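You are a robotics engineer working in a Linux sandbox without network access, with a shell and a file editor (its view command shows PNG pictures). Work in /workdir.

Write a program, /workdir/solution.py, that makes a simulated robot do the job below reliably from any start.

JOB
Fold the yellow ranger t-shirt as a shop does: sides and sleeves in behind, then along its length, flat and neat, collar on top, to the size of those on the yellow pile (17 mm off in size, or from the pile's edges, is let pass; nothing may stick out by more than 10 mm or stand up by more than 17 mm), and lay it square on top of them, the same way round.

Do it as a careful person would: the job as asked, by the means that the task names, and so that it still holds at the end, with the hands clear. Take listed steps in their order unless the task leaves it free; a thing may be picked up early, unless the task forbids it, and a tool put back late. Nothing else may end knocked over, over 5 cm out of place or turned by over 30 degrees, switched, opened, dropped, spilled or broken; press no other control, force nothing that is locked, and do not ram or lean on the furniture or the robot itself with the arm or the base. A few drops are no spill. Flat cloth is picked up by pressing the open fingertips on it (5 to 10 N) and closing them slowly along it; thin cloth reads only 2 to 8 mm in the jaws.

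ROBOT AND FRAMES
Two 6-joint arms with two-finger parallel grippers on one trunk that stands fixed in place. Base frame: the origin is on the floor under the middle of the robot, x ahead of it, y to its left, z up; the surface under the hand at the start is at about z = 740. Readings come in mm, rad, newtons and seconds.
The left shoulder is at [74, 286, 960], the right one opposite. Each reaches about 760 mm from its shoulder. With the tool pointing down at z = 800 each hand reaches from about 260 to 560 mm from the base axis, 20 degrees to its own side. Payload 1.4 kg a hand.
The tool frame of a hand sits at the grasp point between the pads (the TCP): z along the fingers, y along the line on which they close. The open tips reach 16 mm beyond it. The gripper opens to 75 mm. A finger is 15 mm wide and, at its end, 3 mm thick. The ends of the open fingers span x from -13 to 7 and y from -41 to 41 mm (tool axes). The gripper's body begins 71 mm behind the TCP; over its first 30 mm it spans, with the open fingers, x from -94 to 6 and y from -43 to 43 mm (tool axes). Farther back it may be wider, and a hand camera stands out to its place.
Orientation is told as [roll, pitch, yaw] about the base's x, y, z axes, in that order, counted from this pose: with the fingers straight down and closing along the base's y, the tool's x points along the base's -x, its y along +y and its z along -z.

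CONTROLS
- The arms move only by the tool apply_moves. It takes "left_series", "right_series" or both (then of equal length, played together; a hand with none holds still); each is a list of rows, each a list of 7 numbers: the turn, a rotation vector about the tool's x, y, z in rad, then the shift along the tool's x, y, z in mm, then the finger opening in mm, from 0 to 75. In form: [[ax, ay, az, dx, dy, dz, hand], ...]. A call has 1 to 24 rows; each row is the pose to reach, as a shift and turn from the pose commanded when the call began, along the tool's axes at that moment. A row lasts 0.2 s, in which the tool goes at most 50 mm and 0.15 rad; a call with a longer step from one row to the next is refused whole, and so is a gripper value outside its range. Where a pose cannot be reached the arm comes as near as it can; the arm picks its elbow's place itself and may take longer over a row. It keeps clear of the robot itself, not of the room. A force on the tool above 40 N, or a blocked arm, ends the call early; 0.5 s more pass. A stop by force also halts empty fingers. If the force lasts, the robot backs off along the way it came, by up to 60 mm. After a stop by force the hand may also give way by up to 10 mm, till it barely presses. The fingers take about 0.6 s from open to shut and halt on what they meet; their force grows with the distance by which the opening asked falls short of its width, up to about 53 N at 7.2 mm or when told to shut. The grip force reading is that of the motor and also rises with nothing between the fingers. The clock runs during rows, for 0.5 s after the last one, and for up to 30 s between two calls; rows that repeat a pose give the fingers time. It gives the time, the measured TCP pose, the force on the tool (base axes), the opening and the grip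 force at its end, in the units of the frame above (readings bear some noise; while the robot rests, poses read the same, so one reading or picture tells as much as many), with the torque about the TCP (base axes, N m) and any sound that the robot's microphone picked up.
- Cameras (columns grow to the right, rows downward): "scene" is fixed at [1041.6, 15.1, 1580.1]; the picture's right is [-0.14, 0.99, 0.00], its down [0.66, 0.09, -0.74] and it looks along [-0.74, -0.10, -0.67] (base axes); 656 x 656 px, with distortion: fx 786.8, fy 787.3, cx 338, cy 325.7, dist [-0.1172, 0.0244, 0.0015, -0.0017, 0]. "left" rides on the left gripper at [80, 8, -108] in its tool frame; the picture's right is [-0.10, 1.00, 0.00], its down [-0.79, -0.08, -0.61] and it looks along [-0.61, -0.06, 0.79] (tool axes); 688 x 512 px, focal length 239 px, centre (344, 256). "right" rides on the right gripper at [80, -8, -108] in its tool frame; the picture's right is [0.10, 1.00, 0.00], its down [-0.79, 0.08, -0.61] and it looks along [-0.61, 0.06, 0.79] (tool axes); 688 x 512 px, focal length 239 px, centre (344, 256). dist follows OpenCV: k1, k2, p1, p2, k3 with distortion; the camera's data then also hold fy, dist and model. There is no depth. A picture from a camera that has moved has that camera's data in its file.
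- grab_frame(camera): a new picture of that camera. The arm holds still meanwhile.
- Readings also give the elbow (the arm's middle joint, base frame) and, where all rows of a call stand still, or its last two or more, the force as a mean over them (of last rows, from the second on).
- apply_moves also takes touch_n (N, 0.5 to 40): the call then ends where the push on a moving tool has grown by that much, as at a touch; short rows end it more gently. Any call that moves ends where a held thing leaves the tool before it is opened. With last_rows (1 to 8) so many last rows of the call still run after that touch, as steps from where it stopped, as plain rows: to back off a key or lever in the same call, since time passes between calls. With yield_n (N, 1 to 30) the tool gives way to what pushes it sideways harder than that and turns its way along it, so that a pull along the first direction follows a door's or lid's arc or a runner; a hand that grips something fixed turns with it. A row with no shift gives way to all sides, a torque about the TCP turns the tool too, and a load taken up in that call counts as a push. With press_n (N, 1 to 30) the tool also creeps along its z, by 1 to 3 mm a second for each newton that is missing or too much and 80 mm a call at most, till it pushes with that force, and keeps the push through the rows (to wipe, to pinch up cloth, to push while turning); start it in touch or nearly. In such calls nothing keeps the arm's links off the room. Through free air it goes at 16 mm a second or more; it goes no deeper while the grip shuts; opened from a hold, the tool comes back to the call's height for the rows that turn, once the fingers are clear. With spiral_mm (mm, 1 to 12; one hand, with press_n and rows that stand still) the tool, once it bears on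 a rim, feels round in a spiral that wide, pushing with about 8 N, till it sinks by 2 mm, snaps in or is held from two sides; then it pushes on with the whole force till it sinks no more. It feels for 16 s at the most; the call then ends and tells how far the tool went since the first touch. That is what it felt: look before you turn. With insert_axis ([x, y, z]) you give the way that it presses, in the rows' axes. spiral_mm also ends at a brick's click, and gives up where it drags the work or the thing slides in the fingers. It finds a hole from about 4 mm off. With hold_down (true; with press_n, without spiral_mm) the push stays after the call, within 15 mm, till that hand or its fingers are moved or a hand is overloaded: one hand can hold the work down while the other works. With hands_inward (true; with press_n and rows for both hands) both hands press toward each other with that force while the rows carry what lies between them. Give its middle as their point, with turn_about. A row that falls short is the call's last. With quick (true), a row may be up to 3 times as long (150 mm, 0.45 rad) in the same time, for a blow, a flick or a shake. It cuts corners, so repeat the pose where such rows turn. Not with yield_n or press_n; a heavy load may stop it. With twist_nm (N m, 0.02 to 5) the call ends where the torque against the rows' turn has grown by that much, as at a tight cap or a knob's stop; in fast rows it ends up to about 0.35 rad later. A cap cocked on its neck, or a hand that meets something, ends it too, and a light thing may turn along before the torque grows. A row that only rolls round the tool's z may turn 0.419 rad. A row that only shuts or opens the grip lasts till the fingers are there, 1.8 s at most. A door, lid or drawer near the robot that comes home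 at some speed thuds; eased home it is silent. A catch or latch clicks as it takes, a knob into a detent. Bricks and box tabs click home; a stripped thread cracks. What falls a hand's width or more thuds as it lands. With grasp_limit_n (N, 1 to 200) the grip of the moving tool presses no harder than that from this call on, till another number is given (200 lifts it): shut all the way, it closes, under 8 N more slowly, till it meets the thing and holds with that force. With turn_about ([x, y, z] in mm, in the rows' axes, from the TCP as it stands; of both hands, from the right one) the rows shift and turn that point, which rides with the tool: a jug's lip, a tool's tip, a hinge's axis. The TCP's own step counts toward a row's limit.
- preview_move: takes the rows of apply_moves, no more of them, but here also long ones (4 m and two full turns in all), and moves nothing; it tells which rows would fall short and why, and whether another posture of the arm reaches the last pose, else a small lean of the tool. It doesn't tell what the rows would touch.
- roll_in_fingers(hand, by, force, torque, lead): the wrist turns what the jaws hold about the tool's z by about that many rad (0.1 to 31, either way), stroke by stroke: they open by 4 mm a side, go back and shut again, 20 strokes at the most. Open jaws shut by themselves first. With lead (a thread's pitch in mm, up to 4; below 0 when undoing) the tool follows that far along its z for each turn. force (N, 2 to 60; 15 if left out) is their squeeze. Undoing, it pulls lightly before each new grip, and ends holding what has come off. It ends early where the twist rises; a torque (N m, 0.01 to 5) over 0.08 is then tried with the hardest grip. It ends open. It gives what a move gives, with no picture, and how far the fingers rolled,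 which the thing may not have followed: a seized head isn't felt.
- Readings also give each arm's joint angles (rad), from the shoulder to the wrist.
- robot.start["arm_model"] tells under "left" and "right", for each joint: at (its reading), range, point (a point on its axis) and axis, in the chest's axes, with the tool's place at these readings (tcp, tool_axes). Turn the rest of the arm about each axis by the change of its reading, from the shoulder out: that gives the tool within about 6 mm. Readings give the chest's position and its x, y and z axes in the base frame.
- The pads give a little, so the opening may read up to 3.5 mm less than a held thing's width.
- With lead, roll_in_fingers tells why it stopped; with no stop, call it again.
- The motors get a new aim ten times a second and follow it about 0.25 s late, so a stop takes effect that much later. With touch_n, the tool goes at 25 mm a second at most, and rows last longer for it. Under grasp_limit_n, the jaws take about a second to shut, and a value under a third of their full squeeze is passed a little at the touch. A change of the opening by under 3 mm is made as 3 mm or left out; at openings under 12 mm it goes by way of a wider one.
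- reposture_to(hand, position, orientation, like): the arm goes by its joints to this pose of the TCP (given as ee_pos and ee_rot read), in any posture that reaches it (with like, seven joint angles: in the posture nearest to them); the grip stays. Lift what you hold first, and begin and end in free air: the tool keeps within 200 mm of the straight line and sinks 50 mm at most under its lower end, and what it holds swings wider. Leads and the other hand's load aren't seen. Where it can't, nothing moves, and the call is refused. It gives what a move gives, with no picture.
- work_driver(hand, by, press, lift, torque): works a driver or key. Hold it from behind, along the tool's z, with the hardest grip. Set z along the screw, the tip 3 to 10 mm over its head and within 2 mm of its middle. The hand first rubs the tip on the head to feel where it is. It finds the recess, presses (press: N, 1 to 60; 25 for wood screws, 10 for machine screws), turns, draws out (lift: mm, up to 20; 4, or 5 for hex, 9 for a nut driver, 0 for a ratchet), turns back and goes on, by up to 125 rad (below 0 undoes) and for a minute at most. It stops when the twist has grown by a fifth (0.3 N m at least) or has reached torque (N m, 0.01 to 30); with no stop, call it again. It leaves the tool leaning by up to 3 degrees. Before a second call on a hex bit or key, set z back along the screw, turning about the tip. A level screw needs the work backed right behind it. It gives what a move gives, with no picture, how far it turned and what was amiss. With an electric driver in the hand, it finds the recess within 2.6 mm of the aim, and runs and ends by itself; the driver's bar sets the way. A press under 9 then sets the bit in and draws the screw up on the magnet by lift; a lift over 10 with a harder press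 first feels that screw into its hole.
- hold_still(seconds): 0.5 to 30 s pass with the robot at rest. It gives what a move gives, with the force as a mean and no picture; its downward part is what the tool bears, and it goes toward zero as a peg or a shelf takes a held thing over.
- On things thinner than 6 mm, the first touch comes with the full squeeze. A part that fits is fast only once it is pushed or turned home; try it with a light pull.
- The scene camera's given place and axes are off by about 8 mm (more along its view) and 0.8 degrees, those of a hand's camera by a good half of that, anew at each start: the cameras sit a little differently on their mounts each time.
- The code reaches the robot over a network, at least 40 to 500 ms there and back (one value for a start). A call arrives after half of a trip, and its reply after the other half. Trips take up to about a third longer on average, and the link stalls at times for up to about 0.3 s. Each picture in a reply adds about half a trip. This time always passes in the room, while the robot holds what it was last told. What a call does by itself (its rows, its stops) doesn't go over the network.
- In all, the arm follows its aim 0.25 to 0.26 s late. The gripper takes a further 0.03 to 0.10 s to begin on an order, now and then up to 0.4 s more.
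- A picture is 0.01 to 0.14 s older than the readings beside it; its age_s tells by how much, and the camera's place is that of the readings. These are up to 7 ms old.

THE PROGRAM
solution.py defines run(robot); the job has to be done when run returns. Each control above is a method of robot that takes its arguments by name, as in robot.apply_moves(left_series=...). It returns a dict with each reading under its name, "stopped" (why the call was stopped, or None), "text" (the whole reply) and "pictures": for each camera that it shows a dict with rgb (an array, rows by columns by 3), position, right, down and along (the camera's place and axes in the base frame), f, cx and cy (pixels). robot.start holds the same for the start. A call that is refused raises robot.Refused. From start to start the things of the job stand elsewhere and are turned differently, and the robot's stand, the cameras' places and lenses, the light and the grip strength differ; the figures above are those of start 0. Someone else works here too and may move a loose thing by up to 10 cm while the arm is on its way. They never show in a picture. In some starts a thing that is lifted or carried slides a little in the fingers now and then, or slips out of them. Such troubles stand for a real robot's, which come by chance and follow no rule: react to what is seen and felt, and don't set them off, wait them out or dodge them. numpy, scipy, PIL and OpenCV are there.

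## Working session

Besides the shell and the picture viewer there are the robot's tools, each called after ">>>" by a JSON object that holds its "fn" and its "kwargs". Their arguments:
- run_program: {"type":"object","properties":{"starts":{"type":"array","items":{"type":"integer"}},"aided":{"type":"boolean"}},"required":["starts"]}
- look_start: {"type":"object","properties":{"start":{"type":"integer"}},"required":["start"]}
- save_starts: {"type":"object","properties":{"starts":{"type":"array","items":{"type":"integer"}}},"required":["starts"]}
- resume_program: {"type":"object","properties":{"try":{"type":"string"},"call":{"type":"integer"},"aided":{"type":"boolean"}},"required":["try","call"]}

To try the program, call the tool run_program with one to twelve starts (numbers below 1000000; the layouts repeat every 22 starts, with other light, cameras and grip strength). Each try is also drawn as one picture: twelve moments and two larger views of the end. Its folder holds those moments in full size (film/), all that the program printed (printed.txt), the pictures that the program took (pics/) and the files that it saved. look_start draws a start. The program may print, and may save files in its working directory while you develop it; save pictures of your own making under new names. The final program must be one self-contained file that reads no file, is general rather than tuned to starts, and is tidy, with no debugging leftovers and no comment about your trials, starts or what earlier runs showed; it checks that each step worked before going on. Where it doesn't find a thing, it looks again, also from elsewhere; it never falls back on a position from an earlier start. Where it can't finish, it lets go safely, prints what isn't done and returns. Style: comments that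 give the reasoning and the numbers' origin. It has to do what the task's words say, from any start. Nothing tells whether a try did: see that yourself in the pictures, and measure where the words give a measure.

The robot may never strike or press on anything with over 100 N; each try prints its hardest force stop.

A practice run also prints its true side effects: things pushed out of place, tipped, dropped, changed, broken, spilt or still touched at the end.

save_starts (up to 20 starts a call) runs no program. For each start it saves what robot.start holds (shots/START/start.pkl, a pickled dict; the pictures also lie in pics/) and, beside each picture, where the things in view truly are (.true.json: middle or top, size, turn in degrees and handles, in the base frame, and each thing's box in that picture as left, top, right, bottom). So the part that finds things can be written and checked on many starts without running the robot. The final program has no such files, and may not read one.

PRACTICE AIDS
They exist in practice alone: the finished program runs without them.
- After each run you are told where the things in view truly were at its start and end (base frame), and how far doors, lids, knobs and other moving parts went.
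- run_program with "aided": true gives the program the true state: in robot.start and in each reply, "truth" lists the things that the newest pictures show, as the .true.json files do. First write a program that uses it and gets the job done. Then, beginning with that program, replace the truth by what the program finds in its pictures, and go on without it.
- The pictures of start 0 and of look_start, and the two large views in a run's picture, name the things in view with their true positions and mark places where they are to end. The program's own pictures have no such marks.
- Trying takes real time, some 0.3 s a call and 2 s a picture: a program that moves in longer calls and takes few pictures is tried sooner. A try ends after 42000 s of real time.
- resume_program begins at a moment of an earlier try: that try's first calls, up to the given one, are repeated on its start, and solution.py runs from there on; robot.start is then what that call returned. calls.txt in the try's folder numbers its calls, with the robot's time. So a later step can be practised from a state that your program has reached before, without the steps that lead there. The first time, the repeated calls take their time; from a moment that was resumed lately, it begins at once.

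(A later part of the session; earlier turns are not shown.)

```bash
cd /workdir; ls; wc -l src/*; cat build.sh res.sh; cat src/a_geom.py
```

```text
build.sh
callno.sh
dev
pics
res.sh
runs
shots
solution.py
src
start0
   162 src/a_geom.py
   263 src/b_vision.py
   269 src/c_rig.py
   452 src/d_job.py
   387 src/d_job_024.py
   412 src/d_job_026.py
   458 src/d_job_027.py
   452 src/d_job_028.py
    81 src/dev.py
    96 src/hybrid.py
    16 src/look_test.py
    14 src/prev_test.py
   472 src/push_test.py
  3534 total
# build.sh main.py : development build
cd /workdir; cat src/a_geom.py src/b_vision.py src/c_rig.py src/dev.py "$@" > solution.py
# res.sh 'python VARS dict': build for resuming; variants count from the next run number
cd /workdir; bash build.sh src/d_job.py; echo "VARS=$1; BASE_RUN=$(( 10#$(ls runs | sort | tail -1 | cut -c1-3) + 1 ))" >> solution.py; tail -1 solution.py
import re
from itertools import product

import cv2
import numpy as np
from scipy import ndimage
from scipy.optimize import least_squares
from scipy.spatial import cKDTree
from scipy.spatial.transform import Rotation
from scipy.stats import theilslopes

# Lengths are mm and angles rad, in the base frame. A place on the shirt is
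# (a, b): a from the hem toward the collar, b to the left of the middle line.

HANDS = ('left', 'right')
SIDE = {'left': 1, 'right': -1}
UP = np.array([0, 0, 1.0])
TABLE = 743.0       # height of the fingertips on one flat shirt on the table
PILE_TOP = 802.0    # three folded shirts of 21 mm on the table
FOLDED = np.array([229.0, 189.0])   # length and width of a shirt on the pile

# Half the outline of the spread shirt, from the middle of the hem round to the
# back of the neck, measured in the hand cameras' pictures.
HALF_SHIRT = np.array([(0, 0), (0, 166.4), (264, 167), (248, 204), (342, 264), (399, 166),
                       (438, 66), (450, 55), (441, 39), (436, 14), (435, 0)], float)
SHIRT = np.vstack([HALF_SHIRT[1:], (HALF_SHIRT[1:-1] * [1, -1])[::-1]])

rad = np.radians


class Failed(Exception):
    """A step did not work and cannot be made good."""


# ------------------------------------------------------------------ geometry

def unit(angle):
    return np.array([np.cos(angle), np.sin(angle)])


def perp(u):
    return np.array([-u[1], u[0]])


def bearing(u):
    return np.arctan2(u[1], u[0])


def wrap(angle):
    return (angle + np.pi) % (2 * np.pi) - np.pi


def norm(x):
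    return np.linalg.norm(x, axis=-1)


def turn(vector):
    """Rotation matrix of a rotation vector."""
    return cv2.Rodrigues(np.asarray(vector, float))[0]


def turn_vector(matrix):
    return Rotation.from_matrix(matrix).as_rotvec()


class Frame:
    """An origin and a direction in the table's plane."""

    def __init__(self, origin, angle):
        self.origin, self.angle = np.array(origin, float), float(angle)
        self.u = unit(angle)
        self.v = perp(self.u)

    def at(self, a, b):
        return self.origin + a * self.u + b * self.v

    def local(self, points):
        return (points - self.origin) @ np.array([self.u, self.v]).T

    def world(self, points):
        return self.origin + points @ np.array([self.u, self.v])

    def __repr__(self): return '(%.0f,%.0f %.1f)' % (*self.origin, np.degrees(self.angle))  #dev


# ---------------------------------------------------------------- kinematics
# A "station" of a hand is [x, y, z, yaw, lean x, lean y]: the point between the
# fingertips, the hand's turn about the vertical, and the angle and direction in
# which the fingers point away from straight down. Stations interpolate linearly.
# The link lengths and joint ranges are those of robot.start["arm_model"].

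STRAIGHT_DOWN = np.diag([-1.0, 1, -1])
TIPS = np.array([-1.0, 0, 16])          # between the fingertips, in tool axes
WRIST = np.array([-44.1, 0, -166.3])    # where the last two axes meet, in tool axes
# Outer corners of the gripper's body, its rail and its camera, in tool axes.
HAND_CORNERS = np.array([(x, y * side, z) for side in (1, -1) for x, y, z in (
    (-94, 43, -71), (-94, 43, -130), (10, 65, -90), (100, 25, -95))], float)
BASE = {hand: np.array([60.0, 300 * SIDE[hand]]) for hand in HANDS}   # first axes
BEAM_EDGE = np.array([165.0, 845])      # x and z of the trunk's upper front edge
UPPER_ARM, FOREARM, WRIST_LINK, SHOULDER_OUT, SHOULDER_Z = 264.0, 252.2, 74.0, 20.0, 960.0


def pose_of(k):
    R = turn([k[5], -k[4], 0]) @ turn([0, 0, k[3]]) @ STRAIGHT_DOWN
    return k[:3] - R @ TIPS, R


def station_of(p, R, yaw_near=0.0):
    z = R[:, 2]
    across = max(norm(z[:2]), 1e-9)
    lean = z[:2] / across * np.arctan2(across, -z[2])
    yaw = bearing((turn([lean[1], -lean[0], 0]).T @ R @ STRAIGHT_DOWN)[:, 0])
    return np.r_[p + R @ TIPS, yaw_near + wrap(yaw - yaw_near), lean]


def moved(k, xy=(0, 0), z=0.0):
    return k + np.r_[xy, z, 0, 0, 0]


def posture(hand, p, R):
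    """Elbow-up solution: the arm's stretch, its joint angles, their axes and points on these."""
    wrist, z = p + R @ WRIST, R[:, 2]
    azimuth = bearing(wrist[:2] - BASE[hand])
    out, across = np.r_[unit(azimuth), 0], np.r_[perp(unit(azimuth)), 0]
    link = z - (z @ across) * across
    link /= norm(link)
    shoulder = np.r_[BASE[hand], SHOULDER_Z] + SHOULDER_OUT * out
    pitch_point = wrist - WRIST_LINK * link
    span = pitch_point - shoulder
    stretch = norm(span)
    at_shoulder = np.arccos(np.clip((UPPER_ARM**2 + stretch**2 - FOREARM**2) / (2 * UPPER_ARM * stretch), -1, 1))
    at_elbow = np.arccos(np.clip((UPPER_ARM**2 + FOREARM**2 - stretch**2) / (2 * UPPER_ARM * FOREARM), -1, 1))
    q2 = np.arctan2(span @ out, span[2]) - at_shoulder
    q3 = np.pi - at_elbow + 0.24        # the forearm is cranked by 0.24 rad
    q4 = np.arctan2(link @ out, link[2]) % (2 * np.pi) - q2 - q3
    swing = np.cross(across, link)
    q6 = np.arctan2(np.cross(swing, R[:, 0]) @ z, swing @ R[:, 0])
    elbow = shoulder + UPPER_ARM * (np.sin(q2) * out + np.cos(q2) * UP)
    return (stretch, np.array([azimuth, q2, q3, q4, np.arcsin(z @ across), q6]),
            np.array([UP, across, across, across, swing, z]),
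            np.array([shoulder - SHOULDER_OUT * out, shoulder, elbow, pitch_point, wrist, wrist]))


def displaced(p, R, axes, points, error):
    """The tool's pose when the joints stand off their readings by small offsets.

    The readings are trimmed so that a hand that points straight down in front of its
    shoulder is where it reads: a fixed shift cancels the wrist's offsets there."""
    spin = axes * error[:6, None]
    trim = error[13:16] - error[3:6] @ TRIMMED[3:]
    return p + np.cross(spin, p - points).sum(0) + trim, turn(spin.sum(0)) @ R


def tool_travel(p, R):
    """How the tool of the left arm moves with each joint, in mm a rad."""
    axes, points = posture('left', p, R)[2:]
    return np.cross(axes, p - points)


TRIMMED = tool_travel(np.array([400.0, 300, 780]), STRAIGHT_DOWN)
```

```bash
cd /workdir; cat src/c_rig.py; cat src/dev.py
```

```text
# -------------------------------------------------------------------- motion

class Hand:
    """One arm: its latest readings, its errors, and the station it was last sent to."""

    def __init__(self, name, start):
        self.name, self.side, self.error = name, SIDE[name], NO_ERROR
        self.read(start)
        p, R = self.reading
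        place, axes = camera_pose(start['pictures'][name])
        self.mount = (R.T @ (place - p), R.T @ axes)
        self.key, self.opening = station_of(p, R), 75.0

    def read(self, reply):
        self.reading = (np.array(reply[self.name + '_ee_pos'], float),
                        Rotation.from_euler('xyz', reply[self.name + '_ee_rot']).as_matrix() @ STRAIGHT_DOWN)
        self.gap = reply[self.name + '_finger_gap']

    def true_pose(self, p, R):
        return displaced(p, R, *posture(self.name, p, R)[2:], self.error)

    def command(self, k):
        """The pose to ask for, so that the hand truly gets to the station."""
        p, R = pose_of(k)
        return displaced(p, R, *posture(self.name, p, R)[2:], -self.error)

    def recalibrate(self, error):
        asked = self.command(self.key)
        self.error = error
        self.key = station_of(*self.true_pose(*asked), self.key[3])

    def where(self):
        return station_of(*self.true_pose(*self.reading), self.key[3])

    def joints(self, k):
        """The joint readings at a station, as the robot counts them."""
        q = posture(self.name, *self.command(k))[1]
        return [-self.side * q[0], q[1], 0.0, q[2], q[3], np.pi / 2 + self.side * q[4], -self.side * q[5]]

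    def slack(self, k):
        """How far a station is inside the arm's limits, about in rad; negative if outside."""
        stretch, q, _, _ = posture(self.name, *self.command(k))
        return min((502 - stretch) / 200, q[1] + 1.4, 2.95 - q[2], 1.48 - abs(q[3]), 1.98 - abs(q[5]))

    def clearance(self, k):
        """How far the camera and the wrist stay from the beam that carries the arms, on slack's scale."""
        p, R = self.command(k)
        return min(norm(np.maximum((p + R @ point)[[0, 2]] - BEAM_EDGE, 0)) - radius
                   for point, radius in ((self.mount[0], 32), (WRIST, 58))) / 200

    def first_in_reach(self, stations):
        tried = []
        for k in stations:
            tried.append((self.slack(k), k))
            if tried[-1][0] >= 0:
                break
        return max(tried, key=lambda t: t[0])[1]

    def outward(self, xy):
        return unit(bearing(xy - BASE[self.name]))

    def station(self, xy, z, yaw, lean=(0, 0), level=False):
        """The station with the least extra outward lean that brings it into reach.

        With level, the hand leans only about its closing line, so that both tips
        stay at one height, as a pinch needs."""
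        out = self.outward(np.array(xy))
        if level:
            out = unit(yaw) * np.sign(unit(yaw) @ out)
        return self.first_in_reach(np.r_[xy, z, yaw, lean + extra * out]
                                   for extra in np.arange(0, 0.8 if level else 1.1, 0.04))

    def within_reach(self, k):
        return self.station(k[:2], k[2], k[3], k[4:])


class Rig:
    """Both arms, moved from station to station."""

    def __init__(self, robot):
        self.robot = robot
        self.left, self.right = self.hands = [Hand(name, robot.start) for name in HANDS]
        self.reply = robot.start  #dev

    def other(self, hand):
        return self.left if hand is self.right else self.right

    def take_in(self, reply):
        for hand in self.hands:
            hand.read(reply)
        self.reply = reply  #dev
        return reply

    def jump(self, hand, k):
        """Go by the joints through free air, or straight if the robot finds no such way."""
        if hand.slack(k) < -0.1:
            D.say('UNREACHABLE', hand.name, k.round(2), hand.slack(k))  #dev
            raise Failed('the %s hand cannot reach its place' % hand.name)
        p, R = hand.command(k)
        try:
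            # The hand's errors hold only for the posture that they were measured in.
            self.take_in(self.robot.reposture_to(
                hand=hand.name, position=p.tolist(), like=[float(q) for q in hand.joints(k)],
                orientation=Rotation.from_matrix(R @ STRAIGHT_DOWN).as_euler('xyz').tolist()))
            hand.key = k.copy()
            D.note(self, [hand])  #dev
            if norm(np.array(self.reply[hand.name + '_joint angles']) - hand.joints(k)) > 0.3: D.say('POSTURE', self.reply[hand.name + '_joint angles'], np.round(hand.joints(k), 2))  #dev
        except self.robot.Refused as e:
            D.say('REFUSED jump', hand.name, k.round(2), hand.slack(k), e)  #dev
            self.go({hand: [k]})

    def bring(self, stations):
        """Bring both hands to their stations after a look, the looking hand first, as it is in the other's way."""
        for hand in self.right, self.left:
            self.jump(hand, stations[hand])

    def play(self, rows, **options):
        """Run rows of (station, opening) for each hand; False if the robot stopped them."""
        count = len(next(iter(rows.values())))
        for first in range(0, count, 24):
            series = {}
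            for hand, path in rows.items():
                p0, R0 = hand.command(hand.key)
                poses = [(*hand.command(k), opening) for k, opening in path[first:first + 24]]
                series[hand.name + '_series'] = [
                    [*turn_vector(R0.T @ R).tolist(), *(R0.T @ (p - p0)).tolist(), float(opening)]
                    for p, R, opening in poses]
                if min(hand.slack(k) for k, _ in path[first:first + 24:2]) < -0.04: D.bad(hand, path)  #dev
            reply = self.take_in(self.robot.apply_moves(**series, **options))
            row = re.search(r'row (\d+)', reply['stopped'] or '')
            last = min(count, first + (int(row.group(1)) if row else 24)) - 1
            for hand, path in rows.items():
                hand.key, hand.opening = path[last][0].copy(), path[last][1]
            D.note(self, rows)  #dev
            astray = [hand for hand in rows if reply['stopped'] or (
                hand.name + ' hand out of reach' in reply['text'] and norm((hand.where() - hand.key)[:3]) > 15)]
            for hand in astray:
                hand.key = hand.where()
            # Cloth that settles in the jaws is also reported as lost, so then the
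            # move goes on, and the caller checks the grip afterwards.
            if reply['stopped'] and ('left the tool' not in reply['stopped'] or options):
                return False
            if reply['stopped'] or (astray and last < count - 1):
                return self.go({hand: [k for k, _ in path[last + (not reply['stopped']):]] for hand, path in rows.items()},
                               opening={hand: path[-1][1] for hand, path in rows.items()}, **options)
        return True

    def go(self, ways, speed=150, opening=None, dwell=0, **options):
        """Move through each hand's list of stations, all hands in step."""
        ways = {hand: np.array([hand.key, *way]) for hand, way in ways.items()}
        need = 1e-3
        for way in ways.values():
            poses = [pose_of(k) for k in way]
            # A row lasts 0.2 s and may go 50 mm and 0.15 rad; a margin is kept.
            need = np.maximum(need, [max(norm(q - p) / min(0.2 * speed, 40), norm(turn_vector(R.T @ S)) / 0.12)
                                     for (p, R), (q, S) in zip(poses, poses[1:])])
        marks = np.r_[0, np.cumsum(need)]
        times = np.r_[np.linspace(0, marks[-1], int(np.ceil(marks[-1])) + 1)[1:], [marks[-1]] * dwell]
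        rows = {}
        for hand, way in ways.items():
            width = hand.opening if opening is None else opening[hand] if isinstance(opening, dict) else opening
            rows[hand] = [(np.array([np.interp(t, marks, x) for x in way.T]), width) for t in times]
        return self.play(rows, **options)

    def park(self, hand):
        """High up and to its own side, out of the other hand's way and view."""
        k = hand.station((300, 430 * hand.side), 1010, rad(-30 * hand.side))
        if norm((hand.key - k)[:3]) > 40:
            self.jump(hand, k)

    def view(self, hand):
        reply = self.robot.grab_frame(camera=hand.name)
        D.keep(self, hand, reply)  #dev
        return View(hand, reply['pictures'][hand.name])

    def look(self, hand, xy, yaw, distance=440, z=TABLE, alone=True):
        """A picture of a place from as nearly straight above as the arm reaches."""
        if alone:
            self.park(self.other(hand))
        # The middle of the part of the picture that the fingers leave free.
        sight = np.array([-np.sin(rad(11)), 0, np.cos(rad(11))])

        def aimed(tilt):
            k = np.r_[0, 0, 0, yaw, tilt * hand.outward(xy) - rad(11) * unit(yaw)]
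            p, R = pose_of(k)
            k[:3] = np.r_[xy, z] - distance * R @ sight - R @ hand.mount[0] - p
            return k

        self.jump(hand, hand.first_in_reach(map(aimed, sorted(np.arange(-0.4, 1.0, 0.04), key=abs))))
        if hand.opening < 75:
            self.play({hand: [(hand.key, 75.0)] * 2})
        return self.view(hand)

    def pinch(self, grips, opening, anchor=np.zeros(2), press=7):
        """Press the open tips on the cloth at the stations, from above, and gather the cloth between them.

        The finger on the side of anchor stays where it is while the other comes to it.
        Two hands pinch together only as mirror images, as they share the push's axis."""
        self.go({hand: [moved(k, z=30), moved(k, z=12)] for hand, k in grips.items()}, opening=opening)
        # Most of what the joints' friction leaves over is taken out on the last stretch.
        low = {}
        for hand, k in grips.items():
            miss = np.clip((hand.key - hand.where())[:3], -10, 10)
            low[hand] = moved(k, 0.8 * miss[:2], 3 + 0.5 * miss[2])
        self.go({hand: [k] for hand, k in low.items()})
        # A leaning hand skids along its lean as the soft joints give, so it pushes against that.
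        axes = {hand: np.r_[-0.7 * k[4:], -1] for hand, k in low.items()}
        axis = np.mean([hand.command(k)[1].T @ axes[hand] for hand, k in low.items()], 0)
        push = dict(press_n=press, insert_axis=(axis / norm(axis)).tolist())
        self.play({hand: [(k, opening)] * 3 for hand, k in low.items()}, **push)
        # Steps of 7 mm close slowly; under 12 mm the gripper can only be shut outright.
        # The tiny shuffle keeps the tool moving, so that the push is kept up.
        widths = [*np.linspace(opening, 13, round((opening - 13) / 7) + 1)[1:], 0, 0]
        pressed = self.play({hand: [(moved(k, anchor * (opening - width) / 2 + 0.7 * (i % 2 == 0) * unit(k[3])), width)
                                    for i, width in enumerate(widths)] for hand, k in low.items()}, **push)
        if not pressed or max(hand.gap for hand in grips) > 12:
            self.play({hand: [(hand.key, 0)] * 2 for hand in grips})
        # The push has sunk the commanded pose by some 30 mm, the arm being soft.
        self.go({hand: [moved(hand.key, -36 * axis[:2], 36) if pressed else moved(hand.key, z=8)]
                 for hand, axis in axes.items()})
        for hand, axis in axes.items():
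            if pressed:
                hand.key[:3] += (hand.key[2] - hand.where()[2] - 4) * axis
            D.say('PINCH', hand.name, 'op', opening, 'gap', hand.gap)  #dev

    def touch_down(self, stations, load, opening, depth=22):
        """Sink past the expected touch, then ease back to load mm beyond it; gives that height."""
        self.go({hand: [moved(k, z=10)] for hand, k in stations.items()}, opening=opening)
        self.go({hand: [moved(k, z=-depth)] for hand, k in stations.items()}, speed=45)
        heights = {hand: hand.where()[2] - load for hand in stations}
        self.go({hand: [moved(k, z=heights[hand] - k[2])] for hand, k in stations.items()})
        return heights

    def skim(self, hand, start, end):
        """Slide a leaning fingertip forward just over the table, on which it would dig in.

        The joints' friction lets the hand wander by 5 mm, so its height is put right step by step."""
        share, rise = 0, 6
        for _ in range(14):
            k = start + share * (end - start)
            free = self.go({hand: [moved(k, z=rise)]}, speed=60, **(dict(touch_n=12) if share else {}))
            miss = k[2] - hand.where()[2]
            if not free:
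                start, end, rise = moved(start, z=0.5), moved(end, z=0.5), max(rise + 2, 6)
                self.go({hand: [moved(hand.key, z=8)]})
            elif share == 1:
                return
            elif share or miss < 1:
                share, rise = min(1, share + 0.2), rise + 0.8 * min(miss, 2) - 2 * (share == 0)
            else:
                rise += 2
        raise Failed('the finger did not get under the shirt')

    def release(self, hands, away, sweep, opening=28):
        """Let pinched cloth go so that its standing ridge falls over toward away.

        The finger on that side opens while the other stays; then that one strokes the ridge over."""
        rows = {}
        for hand in hands:
            side = pose_of(hand.key)[1][:, 1]
            side = side * np.sign(side[:2] @ away)
            side[2] = max(side[2], 0)
            rows[hand] = [(moved(hand.key, side[:2] * width / 2, side[2] * width / 2), width)
                          for width in (opening / 2, opening)]
        self.play(rows)
        self.go({hand: [hand.station(hand.key[:2] + away * sweep * share, hand.key[2] + rise, hand.key[3], hand.key[4:])
                        for share, rise in ((0.5, 5), (1, 10), (1, 40), (0.5, 80))] for hand in hands}, speed=130)


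import os, pickle, time, sys, traceback
class Dev:
    def __init__(s):
        s.log=open('log.txt','w'); s.t0=time.time(); s.pics=[]; s.t=0; s.truth=None; s.pile=None
        m=re.search(r'start(\d+)',os.getcwd()); s.start=int(m.group(1)) if m else -1
    def say(s,*a): print('%5.1f w%4d'%(s.t,time.time()-s.t0),*a,file=s.log,flush=True)
    def who(s):
        n=[]; f=sys._getframe(2)
        while f and len(n)<2:
            if f.f_code.co_name not in('play','go','view','note','keep','<listcomp>','look'): n.append(f.f_code.co_name)
            f=f.f_back
        return '/'.join(n[::-1])
    def note(s,rig,hs):
        r=rig.reply; s.t=r['t']; f=lambda a:','.join('%d'%x for x in np.round(a))
        s.say(s.who(),'|',' | '.join('%s %s e %s F %s g %.1f'%(h.name[0],f(h.where()[:3]),f((h.where()-h.key)[:3]),f(r[h.name+'_wrist_force']),h.gap) for h in hs),(r['stopped'] or '')[:70],[l[:110] for l in r['text'].split('\n') if 'short' in l or 'sound' in l] or '')
    def keep(s,rig,hand,r,name=None,cam=None):
        cam=cam or hand.name; p=dict(r['pictures'][cam]); name=name or s.who().split('/')[-1]
        p['raw']={k:v for k,v in p.items() if k!='rgb'}; p['error']=hand.error.copy(); p['mount']=hand.mount; p['truth']=r.get('truth'); p['key']=hand.key.copy()
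        if cam!='scene':
            v=View.__new__(View); v.hand=hand; v.focal=p['f']; c,A=camera_pose(p); R=A@hand.mount[1].T; v.tool=(c-R@hand.mount[0],R); v.joints=posture(hand.name,*v.tool)[2:]
            c,A,f=v.camera(); p.update(position=c,right=A[:,0],down=A[:,1],along=A[:,2],f=f)
        s.pics.append((name,cam,p)); pickle.dump(s.pics,open('pics.pkl','wb'))
        for t in r.get('truth') or []:
            if 'ranger' in t['name']: s.truth=t
            if 'folded' in t['name'] and t['centre'][2]>785: s.pile=t
    def shot(s,rig,name,*cams):
        for c in cams: s.keep(rig,rig.left if c=='left' else rig.right,rig.robot.grab_frame(camera=c),name,c)
        s.tell(name)
    def name(s,name):
        if name=='H' and s.truth: s.pile0=s.true_pile()
        s.pics[-1]=(name,)+s.pics[-1][1:]; pickle.dump(s.pics,open('pics.pkl','wb')); s.tell(name)
    def tell(s,name):
        t=s.truth; f=lambda a:str(np.array(a).astype(int).tolist()).replace(' ','')
        if t: s.say('TRUE',name,'top',t['top_z'],'c',f(t['centre']),'own',f(t['own_corners']),'neck',f(t['neck']),'hd',s.heading(t),'cor',f(np.array(t['corners'])[:,:2]),'pile',s.pile and (f(s.pile['centre']),s.pile['yaw']+90))
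    def heading(s,t):
        c=np.array(t['corners'])[:,:2]; e=np.roll(c,-1,0)-c; return round(np.degrees(np.angle(((e[:,0]+1j*e[:,1])**4).sum())/4),1)
    def bad(s,hand,path):
        k=min((k for k,_ in path),key=hand.slack); st,q,_,_=posture(hand.name,*hand.command(k)); v=[(502-st)/200,q[1]+1.4,2.95-q[2],1.48-abs(q[3]),1.98-abs(q[5])]
        s.say('PATH slack',hand.name[0],round(min(v),2),'s2346'[int(np.argmin(v))],k[:3].round(),np.degrees(k[3:]).round())
    def rear(s,rig,Q=None,plan=None):
        if s.truth is None: s.pile={'centre':[0,0],'yaw':0}; return plan
        t=s.truth; h=np.array(t['own_corners'])[:2,:2]; f=Frame((h.mean(0)+np.array(t['neck'][:2]))/2,bearing(h[0]-h[1]))
        if Q is not None: s.q=f.local(Q)
        return f.world(s.q)
    K=0.35
    def true_pile(s): return Frame(Frame(s.pile['centre'][:2],rad(s.pile['yaw']+90)).at(-111,0),rad(s.pile['yaw']+90))
    def true_packet(s,near):
        c=np.array(s.truth['corners'])[:,:2]; h=rad(s.heading(s.truth)); h=near+wrap(4*(h-near))/4; f=Frame((0,0),h); q=f.local(c); a=np.sort(q[:,0]); b=np.sort(q[:,1])
        return Frame(f.at(a[:2].mean(),b.mean()),h),a[2:].mean()-a[:2].mean(),b[2:].mean()-b[:2].mean()
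    def moved_pile(s,pile):
        if s.truth is None: return pile
        import copy; T=s.true_pile(); p=copy.copy(pile); Frame.__init__(p,pile.world(s.pile0.local(T.origin)),pile.angle+T.angle-s.pile0.angle); p.middle=p.at(p.length/2,0); s.pile0=T; return p
    def placed(s,packet,pile,expected,near=None):
        import copy; p=copy.copy(packet); f=expected
        if s.truth is not None:
            T=s.pile0; t,p.length,p.width=s.true_packet(T.angle if near is None else near); f=Frame(pile.world(T.local(t.origin)),pile.angle+t.angle-T.angle); N=s.true_pile()
            s.say('REL nose',N.local(t.origin).round(),'mid',(N.local(t.at(108,0))-[108,0]).round(),'turn',round(np.degrees(t.angle-N.angle),1),'top',s.truth['top_z'],'pile moved',(T.local(N.at(111,0))-[111,0]).round(),round(np.degrees(N.angle-T.angle)))
        Frame.__init__(p,f.origin,f.angle); p.middle=p.at(p.length/2,0); return p
    def pick(s,*a): return a[s.V%len(a)]
    def save(s,job,step):
        F=lambda f:(type(f).__name__,dict(f.__dict__)); d={k:(('F',)+F(v) if isinstance(v,Frame) else ('H',v.name) if isinstance(v,Hand) else ('V',v)) for k,v in job.__dict__.items() if k not in('rig','views','first_views')}
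        pickle.dump((d,[dict(h.__dict__) for h in job.rig.hands],s.t),open('state_%s.pkl'%step,'wb')); s.say('STATE',step)
    def resume(s,robot):
        t0=robot.start['t']
        if t0<5: return None,0
        import glob
        f=[f for f in sorted(glob.glob('/workdir/runs/*_start%d/state_*.pkl'%s.start)) if abs(pickle.load(open(f,'rb'))[2]-t0)<0.06][0]; s.say('RESUMED',f); s.t=t0
        d,hs,t=pickle.load(open(f,'rb')); job=Job.__new__(Job); rig=job.rig=Rig.__new__(Rig); rig.robot=robot; rig.reply=robot.start; rig.hands=[]
        for x in hs: h=Hand.__new__(Hand); h.__dict__=x; rig.hands.append(h)
        rig.left,rig.right=rig.hands; job.views=job.first_views=[]; s.V=int(re.search(r'(\d+)_start',os.getcwd()).group(1))-BASE_RUN
        for k,v in d.items():
            if v[0]=='F': C=globals()[v[1]]; x=C.__new__(C); x.__dict__=v[2]
            else: x=getattr(rig,v[1]) if v[0]=='H' else v[1]
            setattr(job,k,x)
        return job,STEPS.index(f.split('state_')[1][:-4])
    def var(s,name,default):
        v=VARS.get(name); v=default if v is None else v[s.V%len(v)]
        if name not in('STOP','Y','U'): s.say('VAR',name,v)
        return v
VARS={}; BASE_RUN=0; STEPS=['turn_over','fold_second_side','swing_round','fold_in_half','lay_on_pile','square_up']
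D=Dev()
```

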